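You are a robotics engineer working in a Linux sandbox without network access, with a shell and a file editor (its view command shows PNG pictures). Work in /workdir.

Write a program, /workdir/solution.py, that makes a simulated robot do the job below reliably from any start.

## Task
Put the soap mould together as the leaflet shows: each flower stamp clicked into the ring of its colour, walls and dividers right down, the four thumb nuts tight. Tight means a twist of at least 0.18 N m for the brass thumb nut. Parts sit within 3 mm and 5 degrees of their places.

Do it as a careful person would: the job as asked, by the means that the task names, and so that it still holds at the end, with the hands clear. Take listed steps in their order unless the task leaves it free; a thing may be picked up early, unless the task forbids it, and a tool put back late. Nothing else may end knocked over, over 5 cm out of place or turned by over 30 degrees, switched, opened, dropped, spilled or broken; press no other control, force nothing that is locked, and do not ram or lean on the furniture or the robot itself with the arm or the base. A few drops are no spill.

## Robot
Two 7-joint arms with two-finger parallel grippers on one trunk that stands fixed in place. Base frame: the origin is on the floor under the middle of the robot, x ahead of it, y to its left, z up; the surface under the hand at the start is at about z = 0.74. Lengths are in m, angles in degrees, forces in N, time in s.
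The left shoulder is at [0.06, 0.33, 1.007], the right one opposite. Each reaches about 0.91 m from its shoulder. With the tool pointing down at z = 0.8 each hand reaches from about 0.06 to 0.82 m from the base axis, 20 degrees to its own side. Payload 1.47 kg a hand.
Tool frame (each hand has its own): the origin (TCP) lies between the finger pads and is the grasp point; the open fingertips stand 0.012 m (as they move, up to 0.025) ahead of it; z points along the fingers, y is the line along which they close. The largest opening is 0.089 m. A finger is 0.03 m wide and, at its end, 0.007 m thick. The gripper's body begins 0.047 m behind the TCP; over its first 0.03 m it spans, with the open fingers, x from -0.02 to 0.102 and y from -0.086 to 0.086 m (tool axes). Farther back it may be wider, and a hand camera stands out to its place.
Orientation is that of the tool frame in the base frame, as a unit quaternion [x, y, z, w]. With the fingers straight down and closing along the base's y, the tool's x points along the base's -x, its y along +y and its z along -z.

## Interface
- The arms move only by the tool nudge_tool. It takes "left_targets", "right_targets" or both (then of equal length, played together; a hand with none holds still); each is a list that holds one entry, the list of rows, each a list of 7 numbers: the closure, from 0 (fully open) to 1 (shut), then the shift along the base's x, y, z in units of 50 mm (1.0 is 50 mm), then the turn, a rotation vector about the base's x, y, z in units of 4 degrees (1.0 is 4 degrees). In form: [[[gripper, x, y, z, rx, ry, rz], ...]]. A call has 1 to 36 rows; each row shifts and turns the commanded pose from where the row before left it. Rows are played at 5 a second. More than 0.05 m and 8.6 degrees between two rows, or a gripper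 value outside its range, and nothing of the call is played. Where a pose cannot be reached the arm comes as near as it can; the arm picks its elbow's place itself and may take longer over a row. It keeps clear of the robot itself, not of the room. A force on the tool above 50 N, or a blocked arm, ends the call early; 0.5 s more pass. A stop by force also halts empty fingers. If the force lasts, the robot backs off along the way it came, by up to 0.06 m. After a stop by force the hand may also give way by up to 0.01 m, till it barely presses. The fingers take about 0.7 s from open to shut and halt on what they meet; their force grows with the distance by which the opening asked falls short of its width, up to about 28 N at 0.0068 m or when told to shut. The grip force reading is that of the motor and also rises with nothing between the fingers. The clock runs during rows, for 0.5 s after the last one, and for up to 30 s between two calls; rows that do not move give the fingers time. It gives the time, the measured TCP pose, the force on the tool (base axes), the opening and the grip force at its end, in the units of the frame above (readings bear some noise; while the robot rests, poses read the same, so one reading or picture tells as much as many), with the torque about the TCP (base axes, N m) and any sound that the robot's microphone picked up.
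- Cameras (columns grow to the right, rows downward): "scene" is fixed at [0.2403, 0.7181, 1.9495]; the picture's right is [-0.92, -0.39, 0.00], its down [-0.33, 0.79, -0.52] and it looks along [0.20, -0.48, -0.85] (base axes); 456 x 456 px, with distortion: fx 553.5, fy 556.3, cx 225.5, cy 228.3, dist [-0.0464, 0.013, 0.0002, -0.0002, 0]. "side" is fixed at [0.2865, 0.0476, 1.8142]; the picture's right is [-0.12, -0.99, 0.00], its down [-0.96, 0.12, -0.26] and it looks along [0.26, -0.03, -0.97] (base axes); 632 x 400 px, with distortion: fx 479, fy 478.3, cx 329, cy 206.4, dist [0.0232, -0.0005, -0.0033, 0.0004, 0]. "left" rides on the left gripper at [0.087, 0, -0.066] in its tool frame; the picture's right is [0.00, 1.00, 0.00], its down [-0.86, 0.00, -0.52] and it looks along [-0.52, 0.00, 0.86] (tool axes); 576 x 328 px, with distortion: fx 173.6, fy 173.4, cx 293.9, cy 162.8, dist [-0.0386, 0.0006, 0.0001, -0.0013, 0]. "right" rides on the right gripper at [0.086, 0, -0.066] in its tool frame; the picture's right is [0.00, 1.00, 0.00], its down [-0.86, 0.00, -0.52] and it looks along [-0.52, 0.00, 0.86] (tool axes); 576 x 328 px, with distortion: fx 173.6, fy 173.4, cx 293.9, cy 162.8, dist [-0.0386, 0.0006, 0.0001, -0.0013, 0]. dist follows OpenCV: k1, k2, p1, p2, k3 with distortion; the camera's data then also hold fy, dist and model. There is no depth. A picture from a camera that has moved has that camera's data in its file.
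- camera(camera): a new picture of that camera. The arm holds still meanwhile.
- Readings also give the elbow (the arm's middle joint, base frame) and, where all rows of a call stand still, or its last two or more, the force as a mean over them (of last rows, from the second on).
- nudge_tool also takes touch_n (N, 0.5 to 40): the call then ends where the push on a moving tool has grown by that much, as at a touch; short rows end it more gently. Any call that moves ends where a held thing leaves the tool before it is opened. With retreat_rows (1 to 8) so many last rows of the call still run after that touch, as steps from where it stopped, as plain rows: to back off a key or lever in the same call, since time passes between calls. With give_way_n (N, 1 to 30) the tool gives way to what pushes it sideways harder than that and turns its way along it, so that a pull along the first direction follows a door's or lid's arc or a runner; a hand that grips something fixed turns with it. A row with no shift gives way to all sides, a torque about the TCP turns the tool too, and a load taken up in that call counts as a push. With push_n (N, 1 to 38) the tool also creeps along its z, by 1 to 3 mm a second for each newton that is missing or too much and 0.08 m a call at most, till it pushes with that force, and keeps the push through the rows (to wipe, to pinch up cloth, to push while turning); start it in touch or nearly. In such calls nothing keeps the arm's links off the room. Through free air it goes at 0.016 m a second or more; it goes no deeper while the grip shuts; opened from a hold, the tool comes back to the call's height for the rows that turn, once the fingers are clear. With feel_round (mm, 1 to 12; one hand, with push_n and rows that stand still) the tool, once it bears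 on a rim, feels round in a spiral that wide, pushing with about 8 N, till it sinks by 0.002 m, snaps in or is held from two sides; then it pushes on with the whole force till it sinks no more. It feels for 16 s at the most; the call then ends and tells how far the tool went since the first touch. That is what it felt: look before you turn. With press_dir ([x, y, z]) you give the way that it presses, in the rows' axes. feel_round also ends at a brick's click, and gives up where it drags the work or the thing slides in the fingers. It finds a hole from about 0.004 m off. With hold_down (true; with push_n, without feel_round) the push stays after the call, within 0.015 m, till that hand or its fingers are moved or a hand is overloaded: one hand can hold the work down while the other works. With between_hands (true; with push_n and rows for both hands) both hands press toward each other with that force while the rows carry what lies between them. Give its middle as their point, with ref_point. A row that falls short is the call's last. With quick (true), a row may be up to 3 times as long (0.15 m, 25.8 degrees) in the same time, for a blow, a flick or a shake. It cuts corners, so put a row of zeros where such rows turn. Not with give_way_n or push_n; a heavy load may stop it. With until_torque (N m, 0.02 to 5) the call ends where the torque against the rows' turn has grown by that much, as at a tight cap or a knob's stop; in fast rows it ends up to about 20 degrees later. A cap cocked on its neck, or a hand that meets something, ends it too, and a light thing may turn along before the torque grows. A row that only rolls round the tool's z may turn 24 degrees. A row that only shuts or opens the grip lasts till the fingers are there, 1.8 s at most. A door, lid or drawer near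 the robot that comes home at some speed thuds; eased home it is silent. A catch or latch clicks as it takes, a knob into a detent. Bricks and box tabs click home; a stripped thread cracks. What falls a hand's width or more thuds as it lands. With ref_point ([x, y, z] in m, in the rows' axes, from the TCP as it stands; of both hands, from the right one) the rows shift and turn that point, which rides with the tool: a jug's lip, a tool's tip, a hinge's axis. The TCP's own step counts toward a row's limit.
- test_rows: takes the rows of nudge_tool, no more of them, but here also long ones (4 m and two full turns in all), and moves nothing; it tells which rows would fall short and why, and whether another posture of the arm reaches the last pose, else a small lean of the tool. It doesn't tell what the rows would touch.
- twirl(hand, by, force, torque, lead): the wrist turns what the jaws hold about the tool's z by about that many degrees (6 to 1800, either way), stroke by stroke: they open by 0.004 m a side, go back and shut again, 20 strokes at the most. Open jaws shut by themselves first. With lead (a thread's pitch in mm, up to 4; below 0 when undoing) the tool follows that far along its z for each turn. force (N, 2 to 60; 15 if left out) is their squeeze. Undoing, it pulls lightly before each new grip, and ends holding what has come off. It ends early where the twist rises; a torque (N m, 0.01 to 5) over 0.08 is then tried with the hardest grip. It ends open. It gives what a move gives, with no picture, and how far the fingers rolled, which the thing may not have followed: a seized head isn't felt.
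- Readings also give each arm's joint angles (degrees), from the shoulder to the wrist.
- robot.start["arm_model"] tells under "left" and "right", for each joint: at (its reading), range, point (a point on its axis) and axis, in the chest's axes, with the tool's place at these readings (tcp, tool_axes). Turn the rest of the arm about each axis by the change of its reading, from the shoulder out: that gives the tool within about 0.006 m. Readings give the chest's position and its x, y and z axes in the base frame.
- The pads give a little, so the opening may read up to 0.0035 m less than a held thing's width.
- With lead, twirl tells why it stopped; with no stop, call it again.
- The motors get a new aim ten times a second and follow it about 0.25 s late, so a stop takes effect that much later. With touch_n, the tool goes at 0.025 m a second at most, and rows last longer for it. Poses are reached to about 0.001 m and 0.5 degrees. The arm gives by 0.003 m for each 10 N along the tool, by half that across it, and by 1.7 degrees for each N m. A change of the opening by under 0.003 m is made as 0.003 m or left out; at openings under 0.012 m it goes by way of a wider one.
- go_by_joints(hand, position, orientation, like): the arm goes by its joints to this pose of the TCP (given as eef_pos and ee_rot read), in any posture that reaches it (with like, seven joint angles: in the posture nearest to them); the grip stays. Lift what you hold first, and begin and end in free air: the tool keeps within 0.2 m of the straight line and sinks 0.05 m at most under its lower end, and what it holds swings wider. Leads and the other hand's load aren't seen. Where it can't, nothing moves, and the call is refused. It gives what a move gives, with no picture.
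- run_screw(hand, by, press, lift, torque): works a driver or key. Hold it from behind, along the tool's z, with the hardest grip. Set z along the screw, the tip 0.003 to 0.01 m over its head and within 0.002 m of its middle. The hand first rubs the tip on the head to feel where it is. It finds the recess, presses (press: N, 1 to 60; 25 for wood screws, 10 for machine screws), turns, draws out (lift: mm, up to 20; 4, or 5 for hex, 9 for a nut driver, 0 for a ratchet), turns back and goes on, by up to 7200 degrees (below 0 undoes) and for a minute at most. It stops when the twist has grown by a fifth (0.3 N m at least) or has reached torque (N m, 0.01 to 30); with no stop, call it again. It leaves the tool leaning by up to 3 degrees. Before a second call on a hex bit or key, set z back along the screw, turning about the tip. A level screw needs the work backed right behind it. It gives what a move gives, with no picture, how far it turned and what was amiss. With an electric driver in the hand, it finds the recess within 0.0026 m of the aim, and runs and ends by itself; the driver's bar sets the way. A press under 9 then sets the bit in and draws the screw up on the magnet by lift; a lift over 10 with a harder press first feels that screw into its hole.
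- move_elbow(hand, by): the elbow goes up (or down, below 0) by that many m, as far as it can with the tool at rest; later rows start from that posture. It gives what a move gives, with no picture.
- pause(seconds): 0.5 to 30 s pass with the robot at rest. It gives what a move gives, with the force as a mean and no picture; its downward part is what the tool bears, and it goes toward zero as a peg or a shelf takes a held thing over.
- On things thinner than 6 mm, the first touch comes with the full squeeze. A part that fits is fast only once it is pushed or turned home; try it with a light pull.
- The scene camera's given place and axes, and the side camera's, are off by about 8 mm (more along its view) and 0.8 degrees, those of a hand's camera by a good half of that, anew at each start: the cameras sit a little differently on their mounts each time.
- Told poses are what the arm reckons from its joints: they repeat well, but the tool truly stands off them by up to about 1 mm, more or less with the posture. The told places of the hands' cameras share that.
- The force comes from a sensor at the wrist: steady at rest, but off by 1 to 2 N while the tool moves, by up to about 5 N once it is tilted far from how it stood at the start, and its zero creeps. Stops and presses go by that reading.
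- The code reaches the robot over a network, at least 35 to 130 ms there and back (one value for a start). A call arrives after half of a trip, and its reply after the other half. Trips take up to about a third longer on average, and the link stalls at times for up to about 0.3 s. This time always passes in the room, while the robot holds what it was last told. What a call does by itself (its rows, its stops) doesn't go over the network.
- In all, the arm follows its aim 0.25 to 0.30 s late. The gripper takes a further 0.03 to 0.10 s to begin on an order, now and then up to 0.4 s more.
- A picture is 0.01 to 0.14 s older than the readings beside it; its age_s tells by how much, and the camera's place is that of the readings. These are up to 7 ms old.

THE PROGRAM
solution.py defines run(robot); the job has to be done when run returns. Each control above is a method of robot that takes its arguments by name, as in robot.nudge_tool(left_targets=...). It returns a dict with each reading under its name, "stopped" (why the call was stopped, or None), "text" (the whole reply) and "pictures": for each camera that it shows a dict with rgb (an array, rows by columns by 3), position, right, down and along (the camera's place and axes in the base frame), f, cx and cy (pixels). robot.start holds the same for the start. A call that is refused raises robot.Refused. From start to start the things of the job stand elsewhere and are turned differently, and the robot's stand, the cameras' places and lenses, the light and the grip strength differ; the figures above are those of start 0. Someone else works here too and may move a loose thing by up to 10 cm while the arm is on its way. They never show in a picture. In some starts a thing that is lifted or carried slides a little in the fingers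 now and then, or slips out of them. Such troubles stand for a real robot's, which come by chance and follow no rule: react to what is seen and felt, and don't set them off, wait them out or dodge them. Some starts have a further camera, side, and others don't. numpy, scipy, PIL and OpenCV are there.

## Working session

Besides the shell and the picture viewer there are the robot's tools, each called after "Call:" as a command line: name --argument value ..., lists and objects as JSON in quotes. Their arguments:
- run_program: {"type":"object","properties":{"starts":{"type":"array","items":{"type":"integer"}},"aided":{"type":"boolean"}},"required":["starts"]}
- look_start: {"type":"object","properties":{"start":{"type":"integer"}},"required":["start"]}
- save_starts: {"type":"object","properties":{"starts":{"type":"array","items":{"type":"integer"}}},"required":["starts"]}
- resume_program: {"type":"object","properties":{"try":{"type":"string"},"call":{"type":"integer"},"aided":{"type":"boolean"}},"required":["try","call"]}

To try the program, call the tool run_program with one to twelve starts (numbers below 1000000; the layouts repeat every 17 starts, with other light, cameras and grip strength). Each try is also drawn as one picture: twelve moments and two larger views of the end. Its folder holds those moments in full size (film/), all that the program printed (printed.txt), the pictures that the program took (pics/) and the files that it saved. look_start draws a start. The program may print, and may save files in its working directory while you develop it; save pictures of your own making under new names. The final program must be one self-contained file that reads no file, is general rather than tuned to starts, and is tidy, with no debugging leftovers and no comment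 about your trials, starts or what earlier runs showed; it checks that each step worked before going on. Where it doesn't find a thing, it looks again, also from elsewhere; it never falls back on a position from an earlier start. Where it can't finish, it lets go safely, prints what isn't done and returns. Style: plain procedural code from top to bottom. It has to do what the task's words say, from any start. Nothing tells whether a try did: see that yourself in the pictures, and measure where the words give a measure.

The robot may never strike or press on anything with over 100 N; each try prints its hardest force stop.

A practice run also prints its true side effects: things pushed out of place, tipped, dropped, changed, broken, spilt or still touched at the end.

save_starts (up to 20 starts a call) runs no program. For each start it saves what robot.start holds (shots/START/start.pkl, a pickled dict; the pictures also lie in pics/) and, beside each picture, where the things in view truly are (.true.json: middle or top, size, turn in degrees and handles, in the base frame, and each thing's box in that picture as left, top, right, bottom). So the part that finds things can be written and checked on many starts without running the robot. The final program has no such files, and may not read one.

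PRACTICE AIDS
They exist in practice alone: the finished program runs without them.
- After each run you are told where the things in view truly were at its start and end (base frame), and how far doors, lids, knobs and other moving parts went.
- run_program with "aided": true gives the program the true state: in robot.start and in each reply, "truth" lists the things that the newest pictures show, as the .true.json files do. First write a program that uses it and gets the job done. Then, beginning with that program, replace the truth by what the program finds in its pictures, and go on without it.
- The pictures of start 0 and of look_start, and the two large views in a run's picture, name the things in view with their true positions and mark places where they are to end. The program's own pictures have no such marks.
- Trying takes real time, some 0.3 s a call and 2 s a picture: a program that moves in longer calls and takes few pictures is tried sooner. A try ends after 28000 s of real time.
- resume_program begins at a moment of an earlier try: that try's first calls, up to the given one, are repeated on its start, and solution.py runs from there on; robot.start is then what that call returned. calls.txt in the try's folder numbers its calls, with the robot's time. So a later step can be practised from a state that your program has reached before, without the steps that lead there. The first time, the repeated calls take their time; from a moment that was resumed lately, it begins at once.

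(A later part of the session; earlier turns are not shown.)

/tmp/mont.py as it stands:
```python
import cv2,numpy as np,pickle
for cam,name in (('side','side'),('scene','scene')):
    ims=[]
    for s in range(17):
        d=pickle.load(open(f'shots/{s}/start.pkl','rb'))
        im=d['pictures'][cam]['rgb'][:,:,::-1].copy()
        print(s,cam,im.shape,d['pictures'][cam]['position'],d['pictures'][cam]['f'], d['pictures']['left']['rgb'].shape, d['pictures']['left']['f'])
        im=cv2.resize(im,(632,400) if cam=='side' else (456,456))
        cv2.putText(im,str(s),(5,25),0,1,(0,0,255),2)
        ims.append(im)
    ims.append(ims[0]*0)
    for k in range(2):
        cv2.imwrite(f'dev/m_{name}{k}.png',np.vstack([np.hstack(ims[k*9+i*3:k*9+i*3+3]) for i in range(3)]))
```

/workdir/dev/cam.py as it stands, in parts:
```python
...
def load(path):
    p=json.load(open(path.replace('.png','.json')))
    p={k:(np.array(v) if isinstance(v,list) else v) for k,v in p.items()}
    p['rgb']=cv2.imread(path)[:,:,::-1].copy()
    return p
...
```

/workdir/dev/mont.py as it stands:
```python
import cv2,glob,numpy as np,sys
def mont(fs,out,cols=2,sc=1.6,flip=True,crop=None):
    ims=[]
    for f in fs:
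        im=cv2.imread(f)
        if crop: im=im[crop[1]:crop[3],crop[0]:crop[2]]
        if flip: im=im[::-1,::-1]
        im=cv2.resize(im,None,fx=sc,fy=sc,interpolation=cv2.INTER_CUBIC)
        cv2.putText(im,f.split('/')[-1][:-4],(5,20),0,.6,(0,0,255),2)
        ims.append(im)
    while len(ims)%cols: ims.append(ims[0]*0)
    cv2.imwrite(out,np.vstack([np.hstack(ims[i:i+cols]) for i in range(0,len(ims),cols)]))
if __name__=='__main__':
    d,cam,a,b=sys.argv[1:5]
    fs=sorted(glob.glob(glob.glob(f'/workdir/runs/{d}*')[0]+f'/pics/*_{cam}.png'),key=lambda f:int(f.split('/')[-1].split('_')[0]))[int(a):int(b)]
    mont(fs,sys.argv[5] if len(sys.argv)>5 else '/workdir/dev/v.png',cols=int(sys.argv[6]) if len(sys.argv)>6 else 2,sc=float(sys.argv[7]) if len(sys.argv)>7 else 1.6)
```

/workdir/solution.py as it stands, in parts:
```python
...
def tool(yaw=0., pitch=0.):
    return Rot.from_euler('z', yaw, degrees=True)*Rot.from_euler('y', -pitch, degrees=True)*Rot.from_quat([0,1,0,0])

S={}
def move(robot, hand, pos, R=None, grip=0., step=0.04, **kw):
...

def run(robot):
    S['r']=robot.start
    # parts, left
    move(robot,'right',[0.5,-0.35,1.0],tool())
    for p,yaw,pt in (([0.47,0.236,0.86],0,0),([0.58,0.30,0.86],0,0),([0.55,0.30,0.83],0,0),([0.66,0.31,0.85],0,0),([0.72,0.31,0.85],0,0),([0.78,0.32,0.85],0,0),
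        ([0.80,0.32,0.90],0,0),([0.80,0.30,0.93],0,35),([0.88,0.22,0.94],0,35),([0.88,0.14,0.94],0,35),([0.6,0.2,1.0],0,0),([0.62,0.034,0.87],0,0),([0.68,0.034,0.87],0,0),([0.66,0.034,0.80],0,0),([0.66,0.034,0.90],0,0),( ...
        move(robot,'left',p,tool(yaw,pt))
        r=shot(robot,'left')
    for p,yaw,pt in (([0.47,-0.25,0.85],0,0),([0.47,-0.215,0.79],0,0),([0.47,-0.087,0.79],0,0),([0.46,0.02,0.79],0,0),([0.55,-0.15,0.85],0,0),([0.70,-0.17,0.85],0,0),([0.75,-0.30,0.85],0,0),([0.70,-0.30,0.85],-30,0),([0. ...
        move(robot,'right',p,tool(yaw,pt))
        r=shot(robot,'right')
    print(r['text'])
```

View /workdir/dev/v.png

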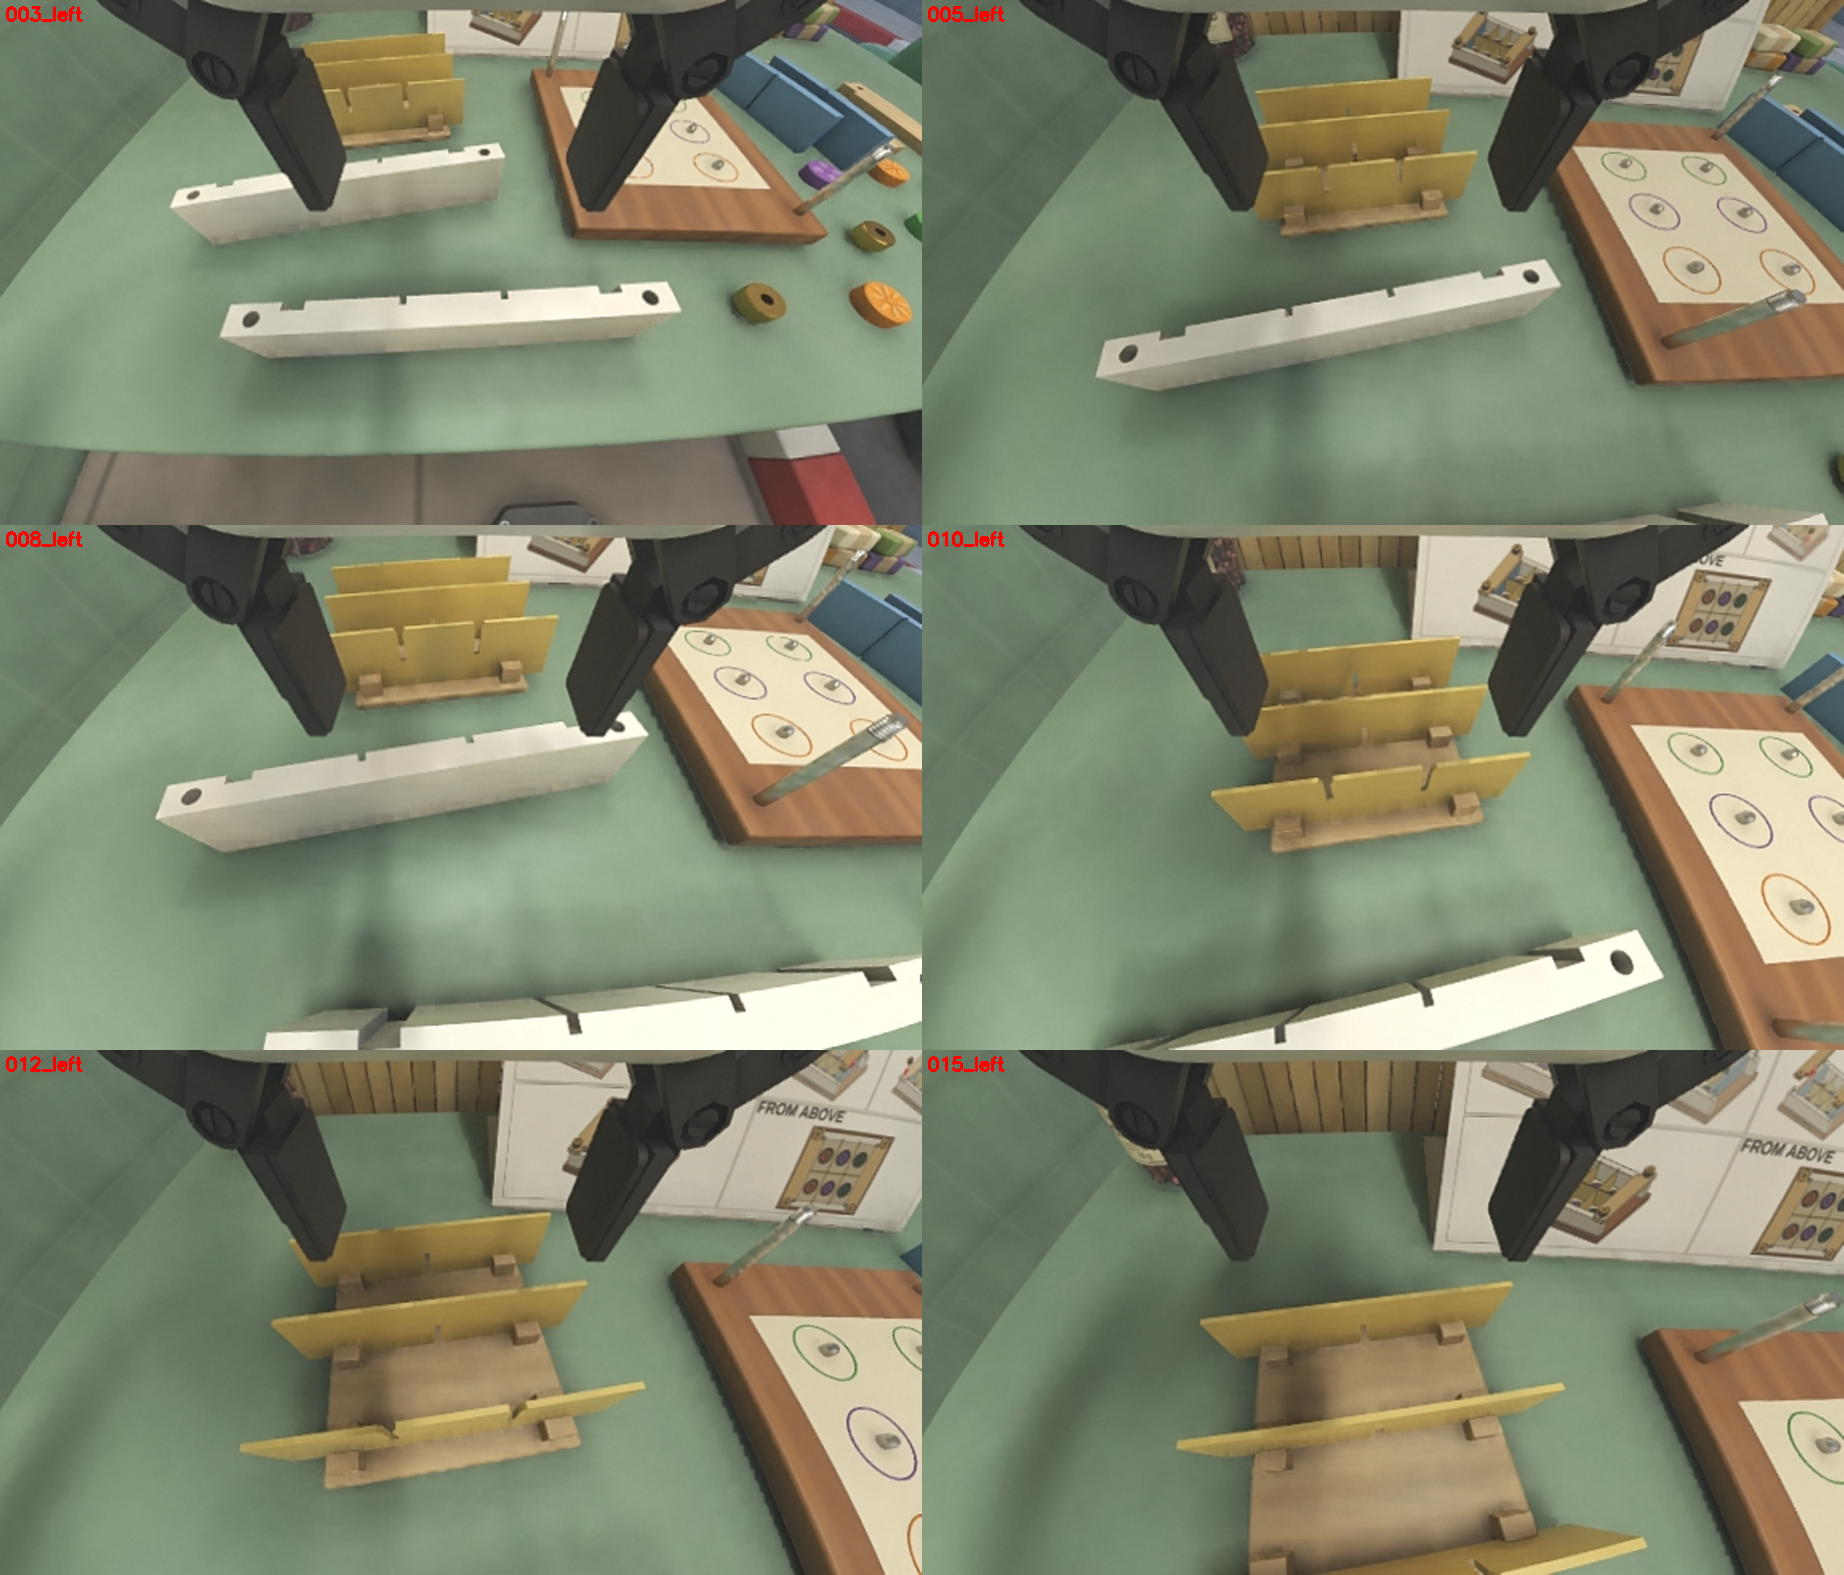

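View /workdir/dev/v2.png

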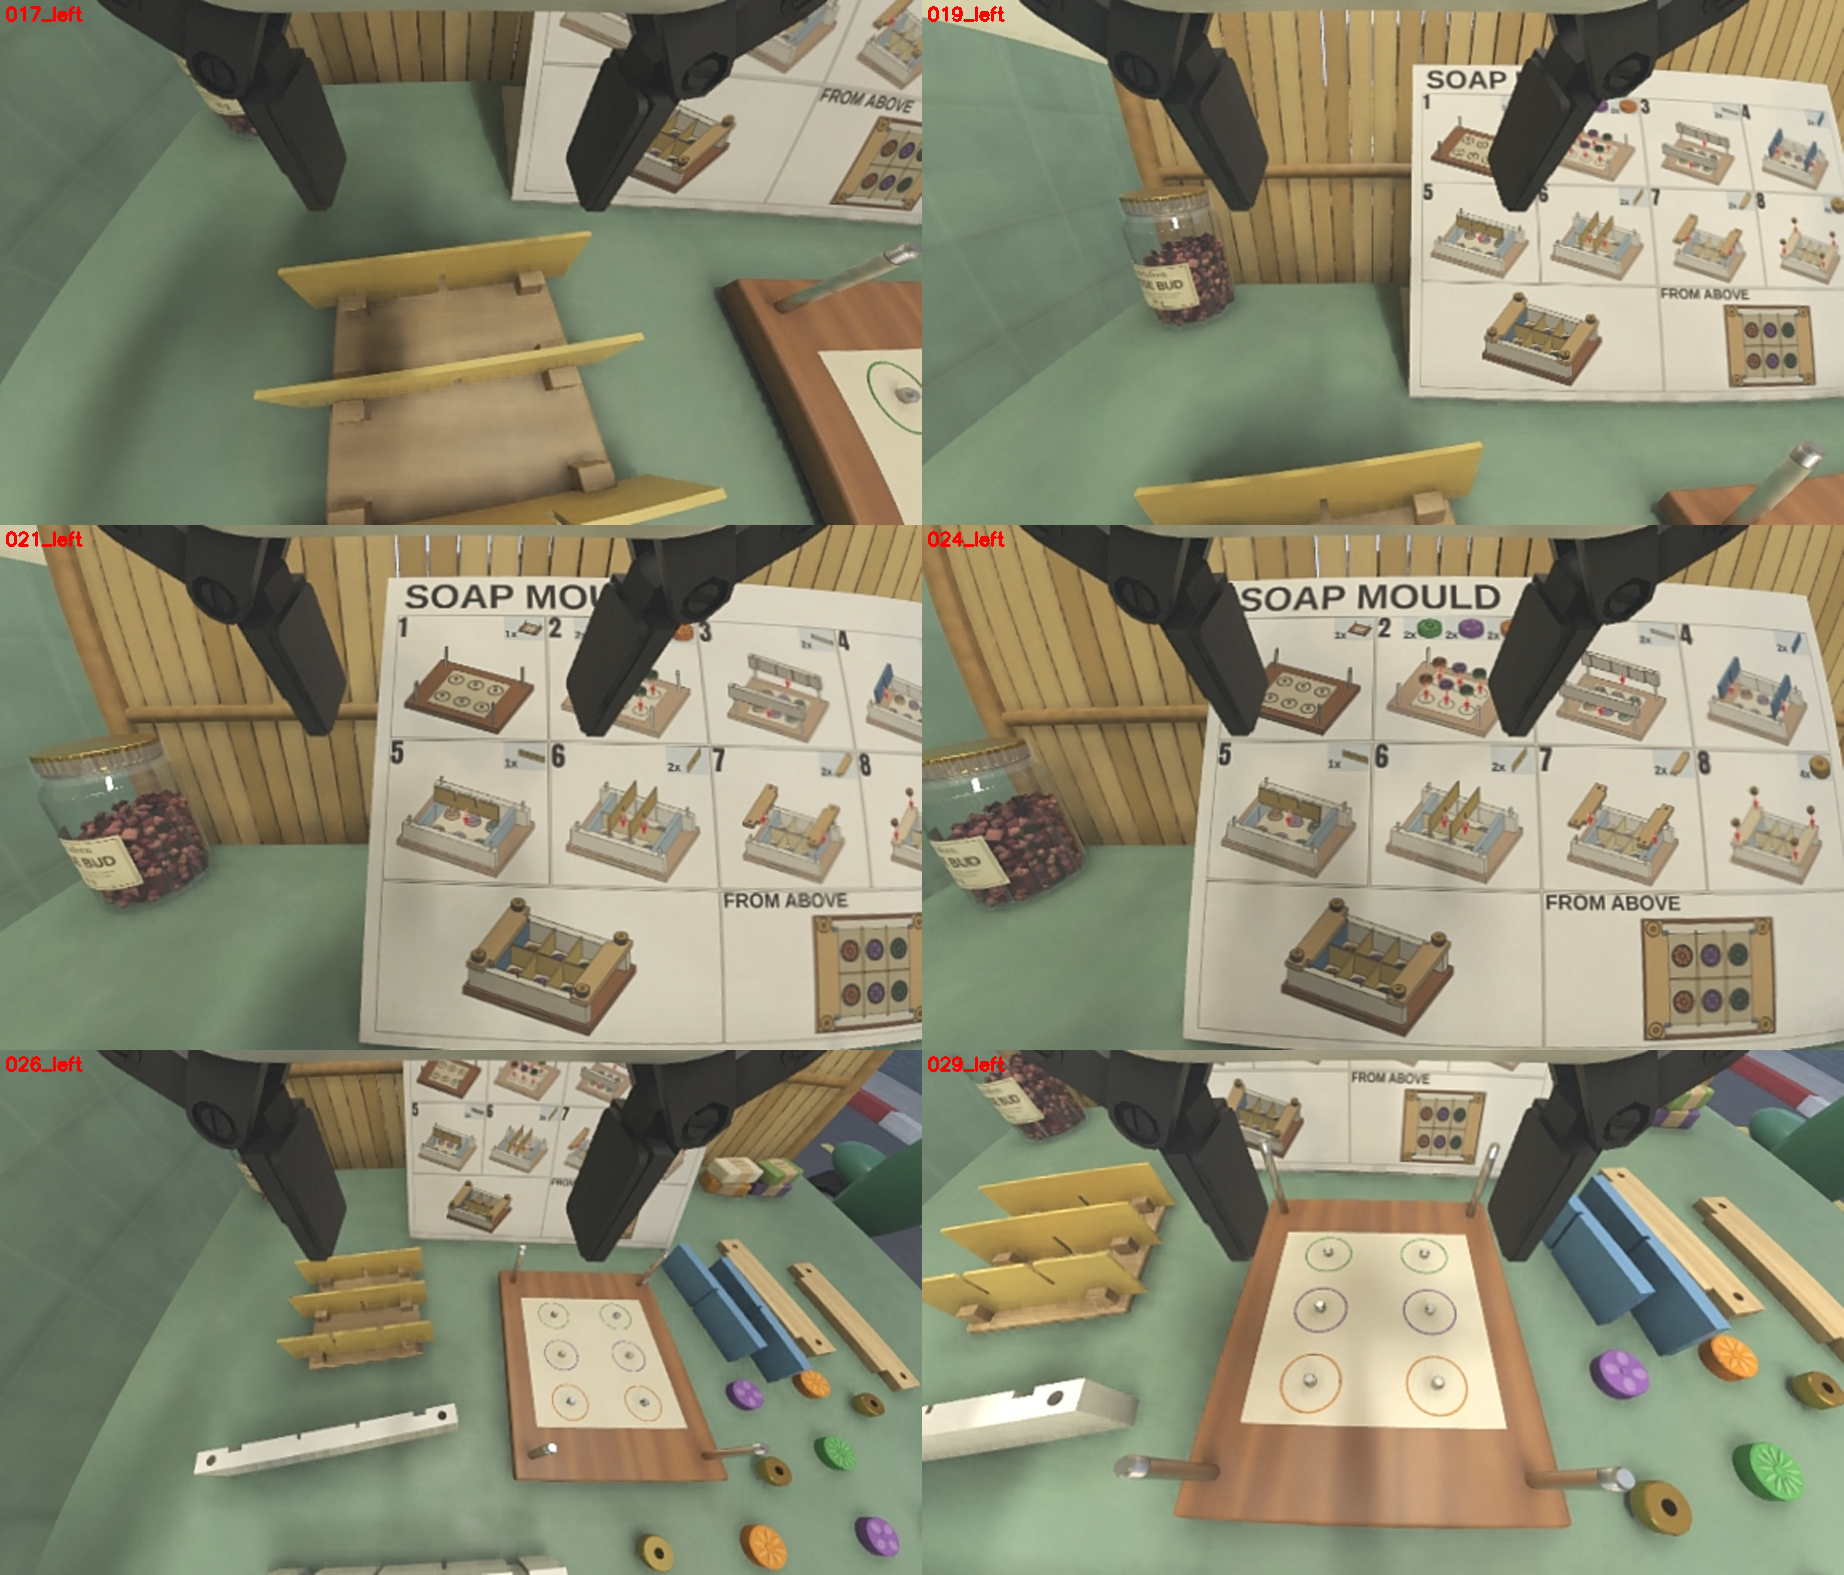

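```bash
cd /workdir && python3 - <<'E'
import sys; sys.path.insert(0,'dev')
from mont import *
import glob
L=sorted(glob.glob('runs/004_start0/pics/*_left.png')); R=sorted(glob.glob('runs/004_start0/pics/*_right.png'))
print(L,R)
mont([L[14],R[2],R[3],R[4],R[6],R[7]],'dev/v.png',sc=1.6)
E
```

```text
['runs/004_start0/pics/000_left.png', 'runs/004_start0/pics/003_left.png', 'runs/004_start0/pics/005_left.png', 'runs/004_start0/pics/008_left.png', 'runs/004_start0/pics/010_left.png', 'runs/004_start0/pics/012_left.png', 'runs/004_start0/pics/015_left.png', 'runs/004_start0/pics/017_left.png', 'runs/004_start0/pics/019_left.png', 'runs/004_start0/pics/021_left.png', 'runs/004_start0/pics/024_left.png', 'runs/004_start0/pics/026_left.png', 'runs/004_start0/pics/029_left.png', 'runs/004_start0/pics/031_left.png', 'runs/004_start0/pics/033_left.png', 'runs/004_start0/pics/035_left.png', 'runs/004_start0/pics/038_left.png'] ['runs/004_start0/pics/000_right.png', 'runs/004_start0/pics/040_right.png', 'runs/004_start0/pics/042_right.png', 'runs/004_start0/pics/044_right.png', 'runs/004_start0/pics/047_right.png', 'runs/004_start0/pics/049_right.png', 'runs/004_start0/pics/051_right.png', 'runs/004_start0/pics/054_right.png', 'runs/004_start0/pics/056_right.png', 'runs/004_start0/pics/058_right.png', 'runs/004_start0/pics/061_right.png', 'runs/004_start0/pics/063_right.png', 'runs/004_start0/pics/065_right.png', 'runs/004_start0/pics/067_right.png']
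```

View /workdir/dev/v.png

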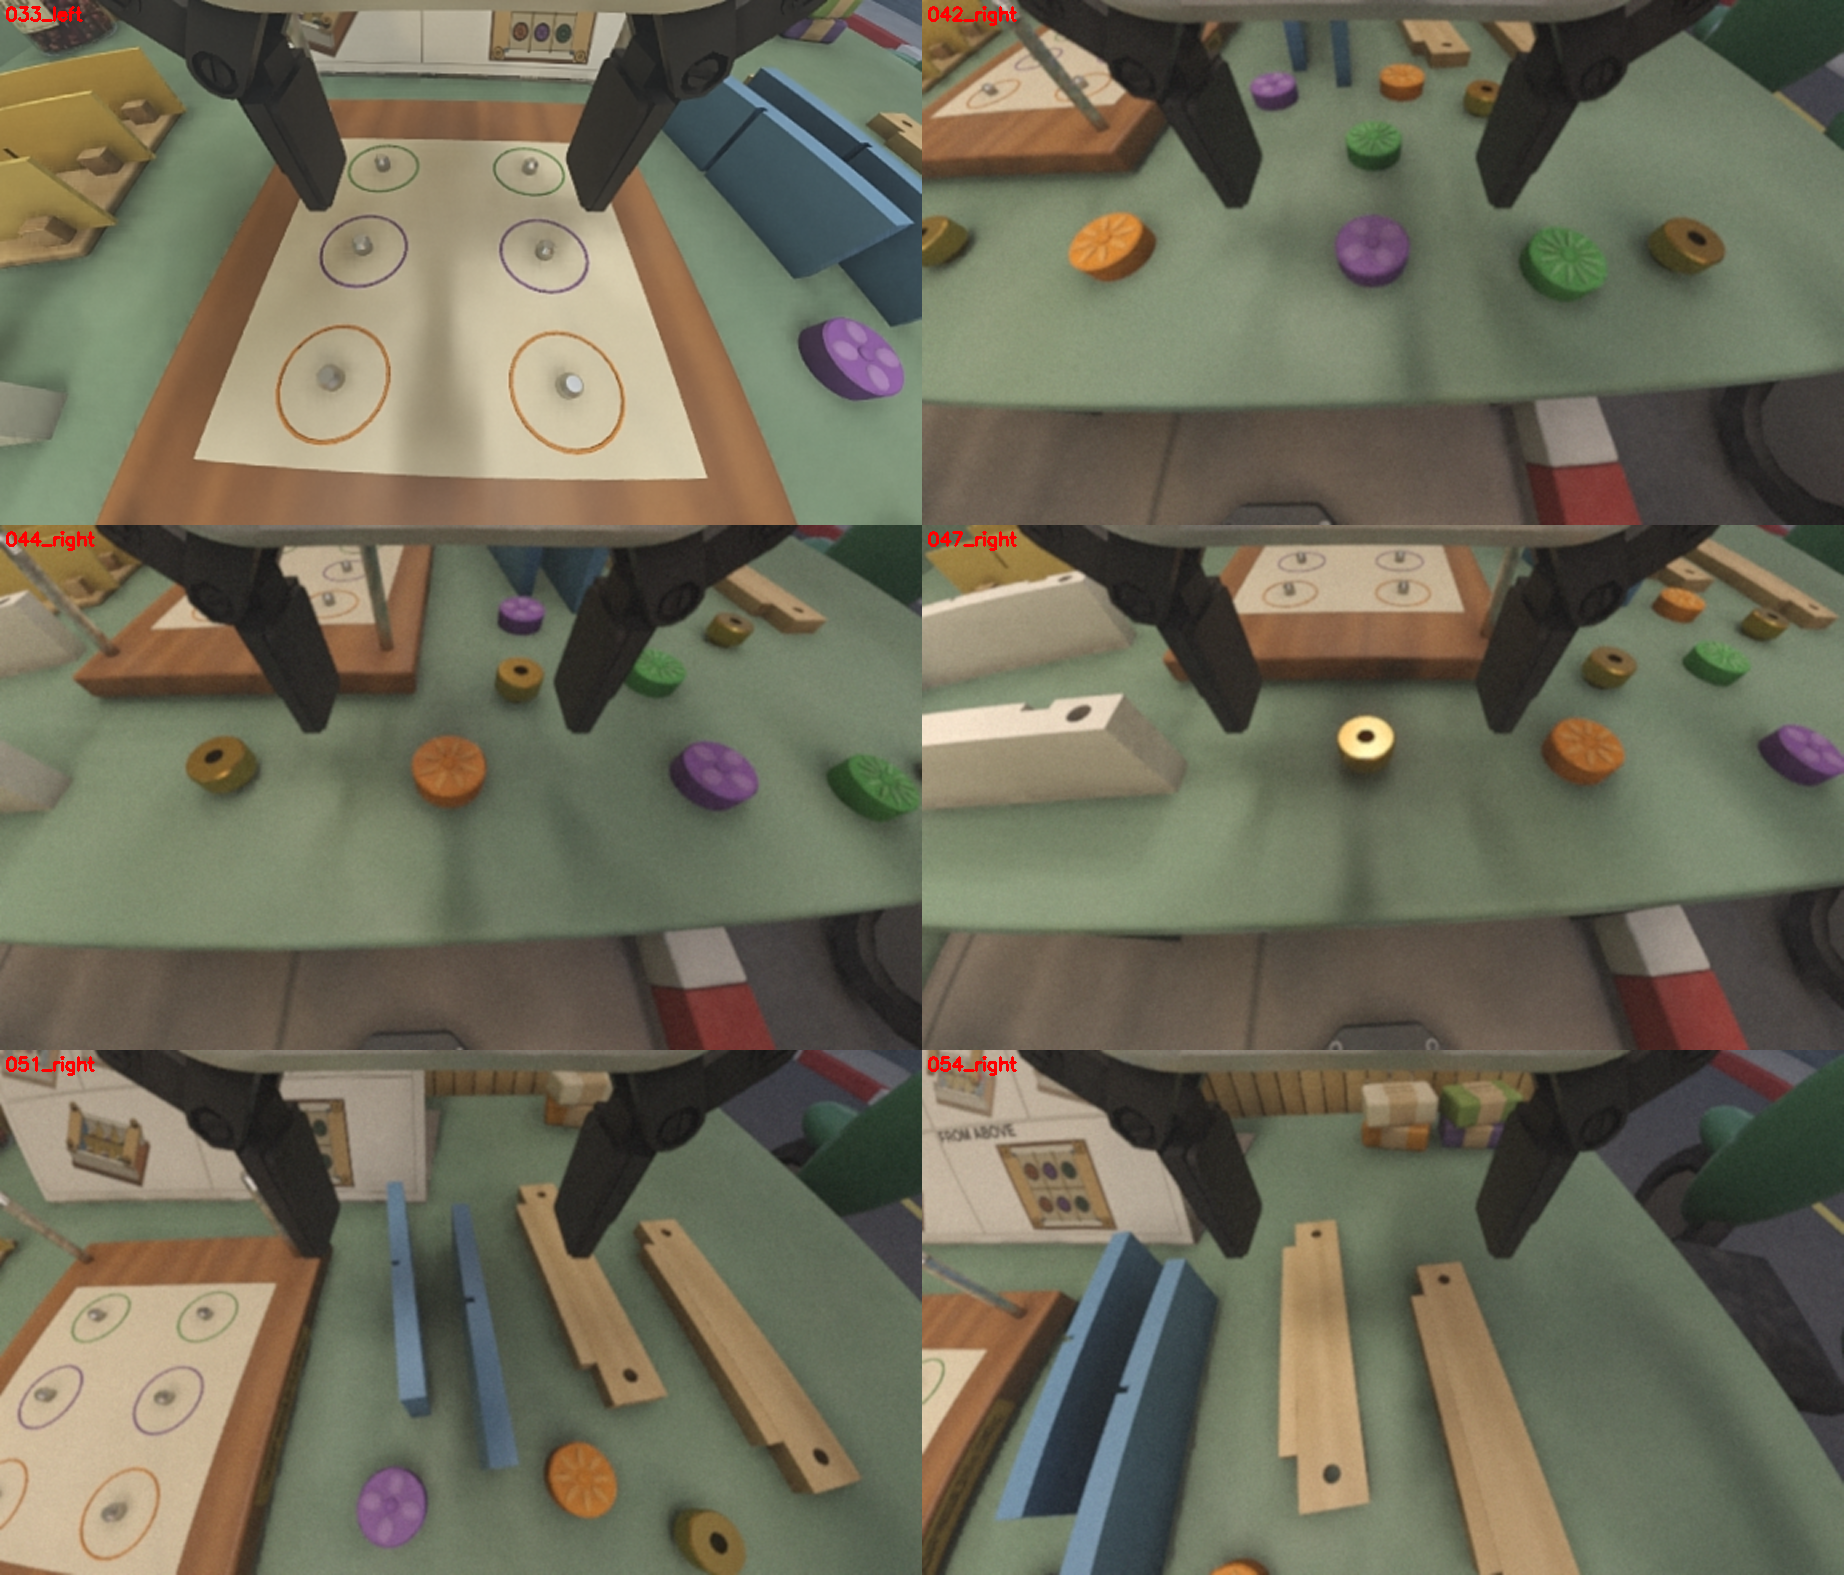

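```bash
cd /workdir && cat > dev/kin.py <<'E'
import numpy as np, pickle, json, glob
from scipy.spatial.transform import Rotation as Rot
def rod(a,t):
    K=np.array([[0,-a[2],a[1]],[a[2],0,-a[0]],[-a[1],a[0],0]])
    return np.eye(3)+np.sin(t)*K+(1-np.cos(t))*K@K
def fk(m,q,chest):
    R=np.eye(3); t=np.zeros(3); P=[];A=[]
    for i in range(7):
        a=np.array(m['axis'][i]);a/=np.linalg.norm(a); p=np.array(m['point'][i])
        P.append(R@p+t+chest);A.append(R@a)
        r=rod(a,np.radians(q[i]-m['at'][i]))
        t=t+R@(p-r@p); R=R@r
    return R@np.array(m['tcp'])+t+chest, R@np.array(m['tool_axes']).T, np.array(P),np.array(A)
def truth(s):
    T={}
    for f in glob.glob(f'/workdir/shots/{s}/pics/*.true.json'):
        for t in json.load(open(f))['things']:
            T[(t['name'],tuple(t['centre']))]=t
    return [T[k] for k in sorted(T)]
E
cd dev && python3 - <<'E'
from kin import *
import re
np.set_printoptions(precision=4,suppress=True,linewidth=160)
d=pickle.load(open('../shots/0/start.pkl','rb')); ch=np.array(d['chest position'])
for h in('left','right'):
    m=d['arm_model'][h]
    p,R,P,A=fk(m,[0]*7,ch); print(h,p,R,P,A,sep='\n')
for l in open('../runs/004_start0/printed.txt'):
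    if l.startswith(('left [','right [')):
        g=re.findall(r'\[([^\]]*)\]',l); h=l.split()[0]
        print(h,(fk(d['arm_model'][h],eval(g[-1]),ch)[0]-eval(g[1]))*1000,end='; ')
print()
for s in range(17):
    o=[]
    for t in truth(s):
        c=np.array(t['centre'][:2]); dl=np.linalg.norm(c-[.06,.33]); dr=np.linalg.norm(c-[.06,-.33])
        if 'board' in t['name']:
            y=np.radians(t['yaw']); u=np.array([np.cos(y),np.sin(y)]); v=np.array([-u[1],u[0]])
            st=[c+a*.11*u+b*.088*v for a in(-1,1) for b in(-1,1)]
            print(s,'board',c,t['yaw'],'L %.3f R %.3f'%(dl,dr),'studs',[round(float(min(np.linalg.norm(x-[.06,.33]),np.linalg.norm(x-[.06,-.33]))),3) for x in st],end=' ')
        elif min(dl,dr)>.69: o.append((t['name'][:9],round(float(min(dl,dr)),3),t['yaw']))
    print(o)
E
```

```text
left
[-0.0412  0.3301  1.8896]
[[-1.      0.0001  0.    ]
 [-0.0001 -1.     -0.    ]
 [ 0.     -0.      1.    ]]
[[ 0.0599  0.3301  1.0072]
 [ 0.0599  0.3301  1.0072]
 [ 0.0599  0.3301  1.3002]
 [ 0.1124  0.3301  1.3002]
 [ 0.0349  0.3301  1.6428]
 [ 0.0349  0.3301  1.6428]
 [-0.0411  0.3301  1.7398]]
[[ 0.      0.     -1.    ]
 [ 0.0001  1.      0.    ]
 [-0.     -0.     -1.    ]
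 [ 0.      1.     -0.0001]
 [ 0.     -0.0001 -1.    ]
 [-0.      1.     -0.0001]
 [-0.      0.     -1.    ]]
right
[-0.0409 -0.3299  1.8895]
[[-1.     -0.      0.0001]
 [ 0.     -1.     -0.    ]
 [ 0.0001 -0.      1.    ]]
[[ 0.0599 -0.3299  1.0072]
 [ 0.0599 -0.3299  1.0072]
 [ 0.0599 -0.3299  1.3002]
 [ 0.1124 -0.3299  1.3002]
 [ 0.035  -0.3299  1.6428]
 [ 0.035  -0.3299  1.6428]
 [-0.0409 -0.3299  1.7397]]
[[ 0.      0.      1.    ]
 [-0.      1.      0.    ]
 [ 0.0001  0.      1.    ]
 [-0.      1.      0.0001]
 [ 0.0001 -0.0001  1.    ]
 [-0.      1.      0.    ]
 [ 0.0001 -0.      1.    ]]
right [-0.249  -0.1032  0.0671]; left [0.1515 0.6245 0.2119]; left [-0.0025  0.1563  0.4526]; left [-0.144  -0.0808  0.3945]; left [0.1097 0.085  0.3296]; left [0.053  0.8642 0.6471]; left [-0.1743  0.1015  0.4135]; left [-0.0304  0.5092  0.5495]; left [-0.4179 -0.9286 -0.2398]; left [0.1351 0.7639 0.531 ]; left [-0.3057  0.0735 -0.6389]; left [ 0.1543 -0.3535 -0.0376]; left [-0.3062 -0.1989  0.3126]; left [-0.3012 -0.417   0.0179]; left [-0.1864  0.4046 -0.5315]; left [-0.2673 -0.4709  0.3018]; left [ 0.1269 -0.2926  0.2113]; right [-0.5579  0.1728 -0.2255]; right [-0.0739 -0.4565  0.0285]; right [ 0.3892 -0.2729  0.071 ]; right [-0.4869 -0.3048 -0.4602]; right [-0.5992  0.3737 -0.2748]; right [-0.2839  1.0174  0.2432]; right [-0.345   0.62    0.0724]; right [-0.3729 -0.2867 -0.2976]; right [-0.1613  0.2015  0.2408]; right [ 0.0218  0.3666 -0.1755]; right [-0.4128  0.1978  0.0356]; right [-0.3464  0.7817 -0.1209]; right [ 0.0555 -0.2731  0.5729]; 
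0 board [0.649 0.034] -1.0 L 0.659 R 0.692 studs [0.552, 0.523, 0.749, 0.731] [('blue end ', 0.696, 9.0), ('cross div', 0.717, -81.0), ('wooden cl', 0.698, -82.0)]
1 board [0.588 0.071] -83.0 L 0.588 R 0.663 studs [0.456, 0.618, 0.534, 0.698] []
2 board [0.608 0.022] -97.0 L 0.629 R 0.651 studs [0.51, 0.682, 0.514, 0.664] []
3 board [ 0.692 -0.034] 81.0 L 0.729 R 0.698 studs [0.723, 0.565, 0.784, 0.612] [('cross div', 0.735, -75.0)]
4 board [0.541 0.115] -82.0 L 0.527 R 0.655 studs [0.397, 0.561, 0.522, 0.661] []
5 board [0.695 0.2  ] -91.0 L 0.648 R 0.827 studs [0.549, 0.725, 0.595, 0.76] [('blue end ', 0.706, 6.0), ('blue end ', 0.734, -7.0), ('wooden cl', 0.823, -89.0)]
6 board [0.704 0.015] -88.0 L 0.717 R 0.731 studs [0.59, 0.756, 0.606, 0.773] [('wooden cl', 0.726, 99.0), ('wooden cl', 0.752, -95.0)]
7 board [0.709 0.049] -94.0 L 0.707 R 0.752 studs [0.592, 0.765, 0.618, 0.775] [('blue end ', 0.698, 7.0), ('blue end ', 0.758, 6.0), ('cross div', 0.716, -83.0)]
8 board [0.679 0.062] -175.0 L 0.675 R 0.733 studs [0.741, 0.8, 0.536, 0.595] [('blue end ', 0.698, -8.0), ('blue end ', 0.746, 15.0), ('cross div', 0.7, -77.0), ('wooden cl', 0.712, -89.0), ('wooden cl', 0.783, -102.0)]
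9 board [0.648 0.005] -163.0 L 0.672 R 0.677 studs [0.699, 0.773, 0.532, 0.554] [('cross div', 0.691, -77.0)]
10 board [0.636 0.097] -114.0 L 0.621 R 0.717 studs [0.549, 0.721, 0.54, 0.677] []
11 board [ 0.555 -0.018] 90.0 L 0.605 R 0.585 studs [0.617, 0.454, 0.63, 0.471] []
12 board [ 0.603 -0.024] 20.0 L 0.648 R 0.623 studs [0.505, 0.513, 0.725, 0.659] []
13 board [0.615 0.012] 3.0 L 0.640 R 0.652 studs [0.514, 0.5, 0.718, 0.697] [('wooden cl', 0.712, -73.0), ('wooden cl', 0.705, -78.0)]
14 board [ 0.709 -0.039] -87.0 L 0.747 R 0.711 studs [0.615, 0.774, 0.594, 0.766] [('blue end ', 0.693, 5.0), ('cross div', 0.703, -84.0), ('wooden cl', 0.723, 108.0), ('wooden cl', 0.71, -89.0)]
15 board [0.6  0.02] 78.0 L 0.623 R 0.644 studs [0.643, 0.504, 0.685, 0.511] []
16 board [0.735 0.109] 174.0 L 0.710 R 0.805 studs [0.807, 0.839, 0.588, 0.631] [('blue end ', 0.705, 17.0), ('blue end ', 0.748, 9.0), ('cross div', 0.694, -106.0), ('wooden cl', 0.737, -113.0), ('wooden cl', 0.816, 102.0)]
```

```bash
cd /workdir && python3 - <<'E'
import cv2,numpy as np,pickle
ims=[]
for s in range(17):
    d=pickle.load(open(f'shots/{s}/start.pkl','rb'))
    o=[]
    for c in('left','right'):
        im=d['pictures'][c]['rgb']; g=im.astype(float).mean(2)
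        hp=g-cv2.medianBlur(im,3).astype(float).mean(2)
        gx=np.hypot(cv2.Sobel(g,6,1,0),cv2.Sobel(g,6,0,1))/8
        p=d['pictures'][c]
        o.append('%s noise %.2f sharp %.1f mean %s f %.1f %.1f %.1f %s'%(c,1.48*np.mean(np.abs(hp)[gx<3]),np.percentile(gx,99.7),im.mean((0,1)).round(),p['f'],p['cx'],p['cy'],p['dist'][0]))
        if s in (2,3,5,8,12,16): 
            v=im[::-1,::-1,::-1].copy(); cv2.putText(v,f'{s}{c}',(5,20),0,.7,(0,0,255),2); ims.append(v)
    print(s,' | '.join(o))
cv2.imwrite('dev/v.png',np.vstack([np.hstack(ims[i:i+3]) for i in range(0,12,3)]))
E
```

```text
0 left noise 0.68 sharp 52.4 mean [119. 124. 104.] f 173.6 293.9 162.8 -0.0386 | right noise 1.41 sharp 35.2 mean [110. 108.  90.] f 173.6 293.9 162.8 -0.0386
1 left noise 1.07 sharp 54.1 mean [114. 116.  97.] f 173.6 293.9 162.8 -0.0386 | right noise 1.16 sharp 45.5 mean [102. 105.  88.] f 173.6 293.9 162.8 -0.0386
2 left noise 1.00 sharp 42.3 mean [118. 115.  92.] f 173.6 293.9 162.8 -0.0386 | right noise 1.46 sharp 50.9 mean [131. 125. 105.] f 173.6 293.9 162.8 -0.0386
3 left noise 1.14 sharp 53.9 mean [118. 119. 102.] f 173.6 293.9 162.8 -0.0386 | right noise 0.70 sharp 39.7 mean [110. 110.  95.] f 173.6 293.9 162.8 -0.0386
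4 left noise 0.98 sharp 44.1 mean [122. 114.  92.] f 173.6 293.9 162.8 -0.0386 | right noise 2.09 sharp 49.6 mean [122. 116.  94.] f 173.6 293.9 162.8 -0.0386
5 left noise 0.86 sharp 49.5 mean [111. 112.  94.] f 173.6 293.9 162.8 -0.0386 | right noise 1.84 sharp 40.7 mean [102. 105.  86.] f 173.6 293.9 162.8 -0.0386
6 left noise 0.69 sharp 33.7 mean [100. 100.  85.] f 173.6 293.9 162.8 -0.0386 | right noise 0.80 sharp 42.5 mean [105. 104.  87.] f 173.6 293.9 162.8 -0.0386
7 left noise 0.66 sharp 49.7 mean [117. 117. 100.] f 173.6 293.9 162.8 -0.0386 | right noise 0.56 sharp 40.7 mean [105. 105.  91.] f 173.6 293.9 162.8 -0.0386
8 left noise 1.02 sharp 43.4 mean [114. 120. 106.] f 173.6 293.9 162.8 -0.0386 | right noise 0.95 sharp 48.3 mean [110. 109.  94.] f 173.6 293.9 162.8 -0.0386
9 left noise 1.06 sharp 42.5 mean [108. 107.  88.] f 173.6 293.9 162.8 -0.0386 | right noise 1.25 sharp 42.9 mean [108. 109.  88.] f 173.6 293.9 162.8 -0.0386
10 left noise 1.43 sharp 41.5 mean [102. 100.  84.] f 173.6 293.9 162.8 -0.0386 | right noise 1.06 sharp 45.8 mean [106. 107.  94.] f 173.6 293.9 162.8 -0.0386
11 left noise 1.33 sharp 34.2 mean [99. 97. 80.] f 173.6 293.9 162.8 -0.0386 | right noise 0.71 sharp 40.2 mean [101. 101.  86.] f 173.6 293.9 162.8 -0.0386
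12 left noise 0.80 sharp 46.5 mean [116. 124. 105.] f 173.6 293.9 162.8 -0.0386 | right noise 0.64 sharp 44.7 mean [115. 117. 100.] f 173.6 293.9 162.8 -0.0386
13 left noise 1.04 sharp 44.8 mean [113. 111.  91.] f 173.6 293.9 162.8 -0.0386 | right noise 1.14 sharp 28.9 mean [114. 105.  87.] f 173.6 293.9 162.8 -0.0386
14 left noise 0.93 sharp 48.0 mean [123. 124. 103.] f 173.6 293.9 162.8 -0.0386 | right noise 0.81 sharp 43.5 mean [102.  99.  84.] f 173.6 293.9 162.8 -0.0386
15 left noise 1.11 sharp 39.4 mean [130. 126. 106.] f 173.6 293.9 162.8 -0.0386 | right noise 0.96 sharp 51.9 mean [123. 123. 105.] f 173.6 293.9 162.8 -0.0386
16 left noise 0.77 sharp 43.8 mean [128. 111.  87.] f 173.6 293.9 162.8 -0.0386 | right noise 0.62 sharp 33.7 mean [110. 107.  91.] f 173.6 293.9 162.8 -0.0386
```

View /workdir/dev/v.png

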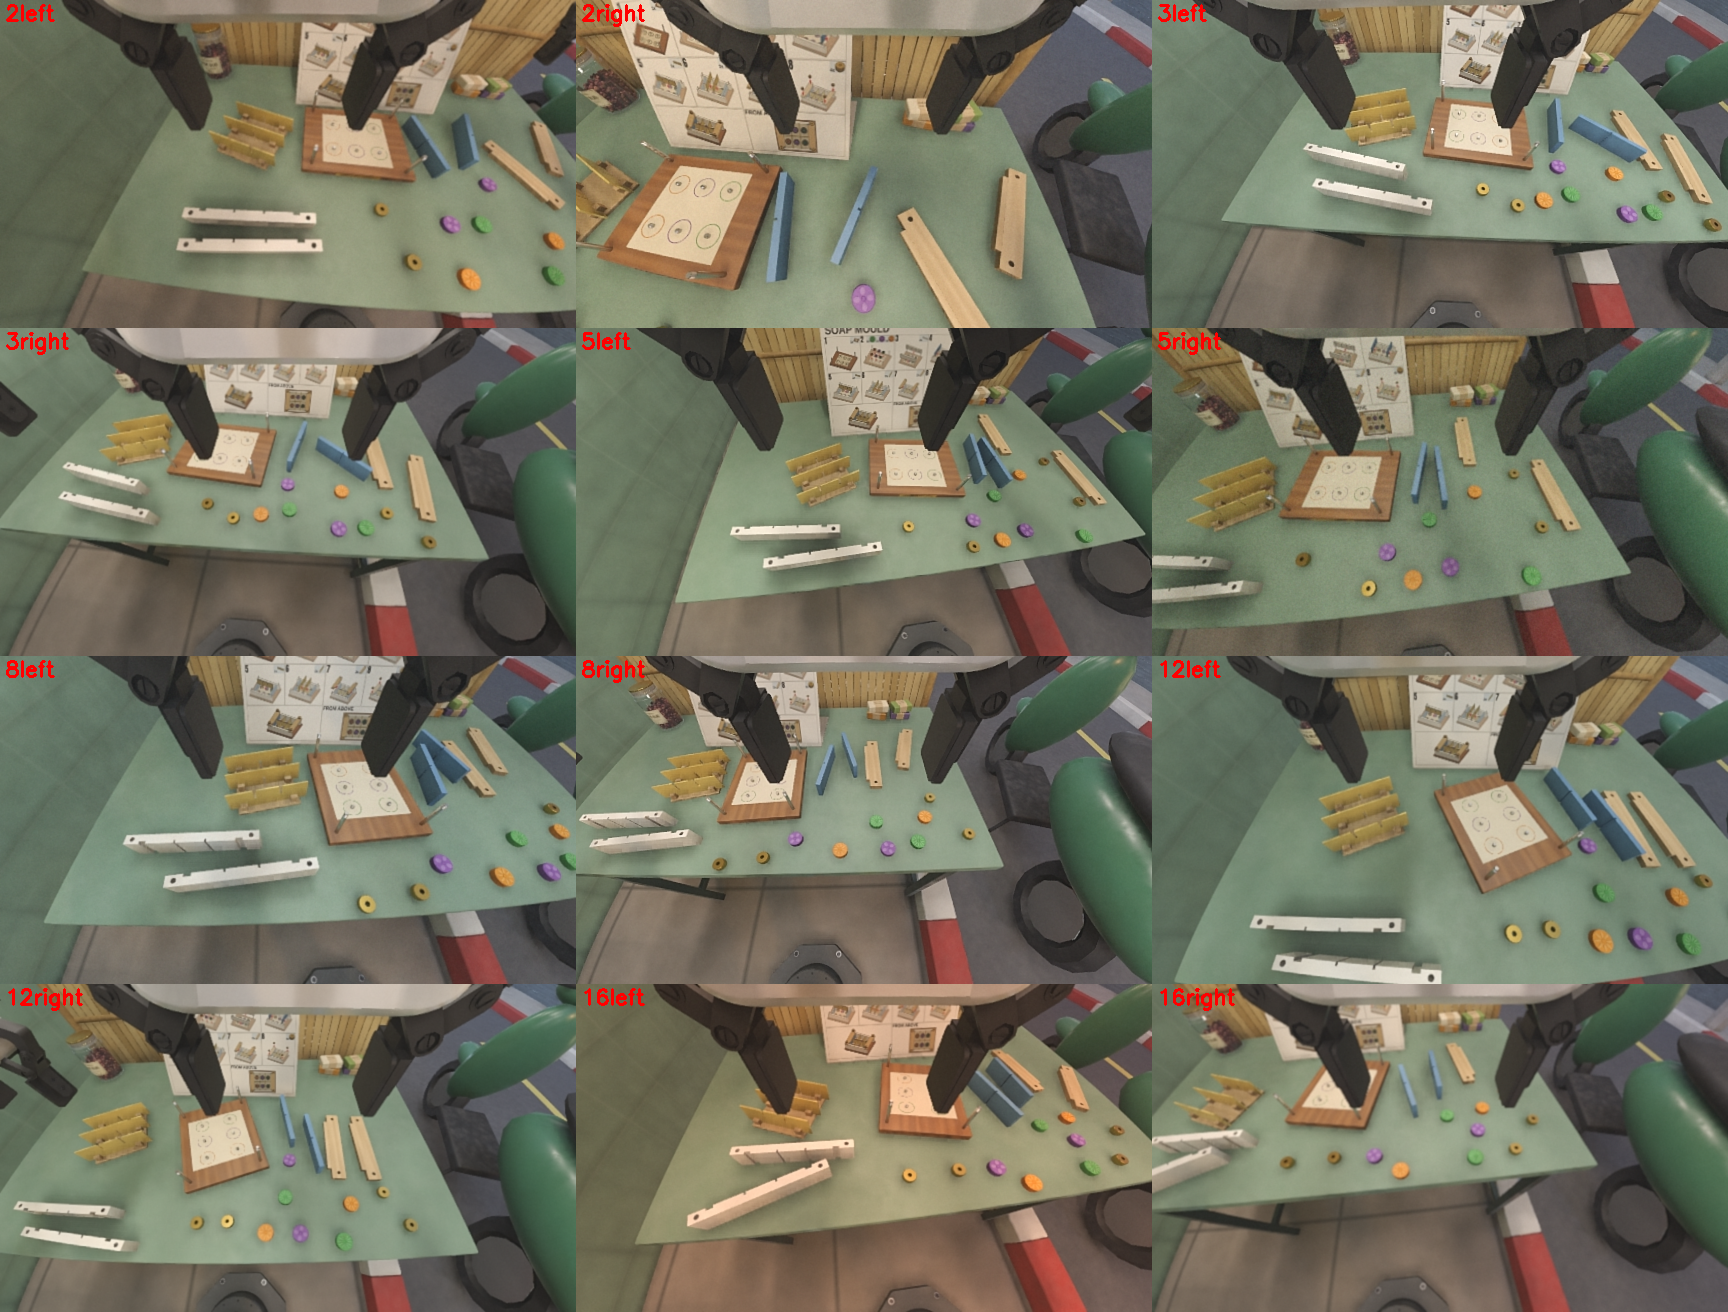

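```bash
cd /workdir && python3 - <<'E'
s=open('solution.py').read()
i=s.index("def run(robot)")
s=s[:i]+'''def run(robot):
    S['r']=robot.start
    for h,sg in (('left',1),('right',-1)):
        r=move(robot,h,[0.45,sg*0.3,1.02],tool())
        q=np.array(r[h+'_joint angles']); like=q.copy(); like[0]-=180; like[1]*=-1; like[2]+=180
        try:
            r=robot.go_by_joints(hand=h,position=[0.45,sg*0.3,1.02],orientation=[0,1,0,0],like=list(map(float,like))); S['r']=r
            print(like,r['text'])
        except robot.Refused as e: print('refused',e)
    h='left'
    for p,yaw in (([0.6,0.1,0.95],0),([0.69,0.0,0.92],0),([0.69,0.0,0.92],90),([0.5,0.0,0.9],90),([0.4,0.3,0.9],170),([0.35,0.5,0.9],90),([0.3,0.3,0.9],0),([0.6,0.1,0.9],0),([0.68,0.0,0.9],0),([0.6,0.1,0.9],0)):
        r=move(robot,h,p,tool(yaw)); print([l for l in r['text'].split('\\n') if 'allow' in l or 'short' in l])
    def nd(rows,**kw):
        r=robot.nudge_tool(left_targets=[rows],**kw); S['r']=r
        c=robot.camera(camera='left')['pictures']['left']
        print(rows[0],len(rows),r['left_eef_pos'],c['position'],c['right'],r['left_opening'],r['left_finger_force'],r['left_wrist_force'],r['left_moment'],r['t'])
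        return r
    for i in range(2): nd([[0,0,0,0,0,0,0]])
    for i in range(6): nd([[0,0.004,0,0,0,0,0]])
    for i in range(4): nd([[0,0,0.008,0,0,0,0]])
    for i in range(4): nd([[0,0,0,0,0,0,0.025]])
    for g in (0.2,0.4,0.6,0.8,0.9,1.0): nd([[g,0,0,0,0,0,0]]*3)
    print(robot.test_rows(left_targets=[[[0,3,0,0,0,0,0]]])['text'])
    print(robot.test_rows(left_targets=[[[0,0,0,0,0,0,-30]]]))
    print(robot.test_rows(left_targets=[[[0,0,0,0,0,0,30]]]))
'''
open('solution.py','w').write(s)
E
```

```text
(no output)
```

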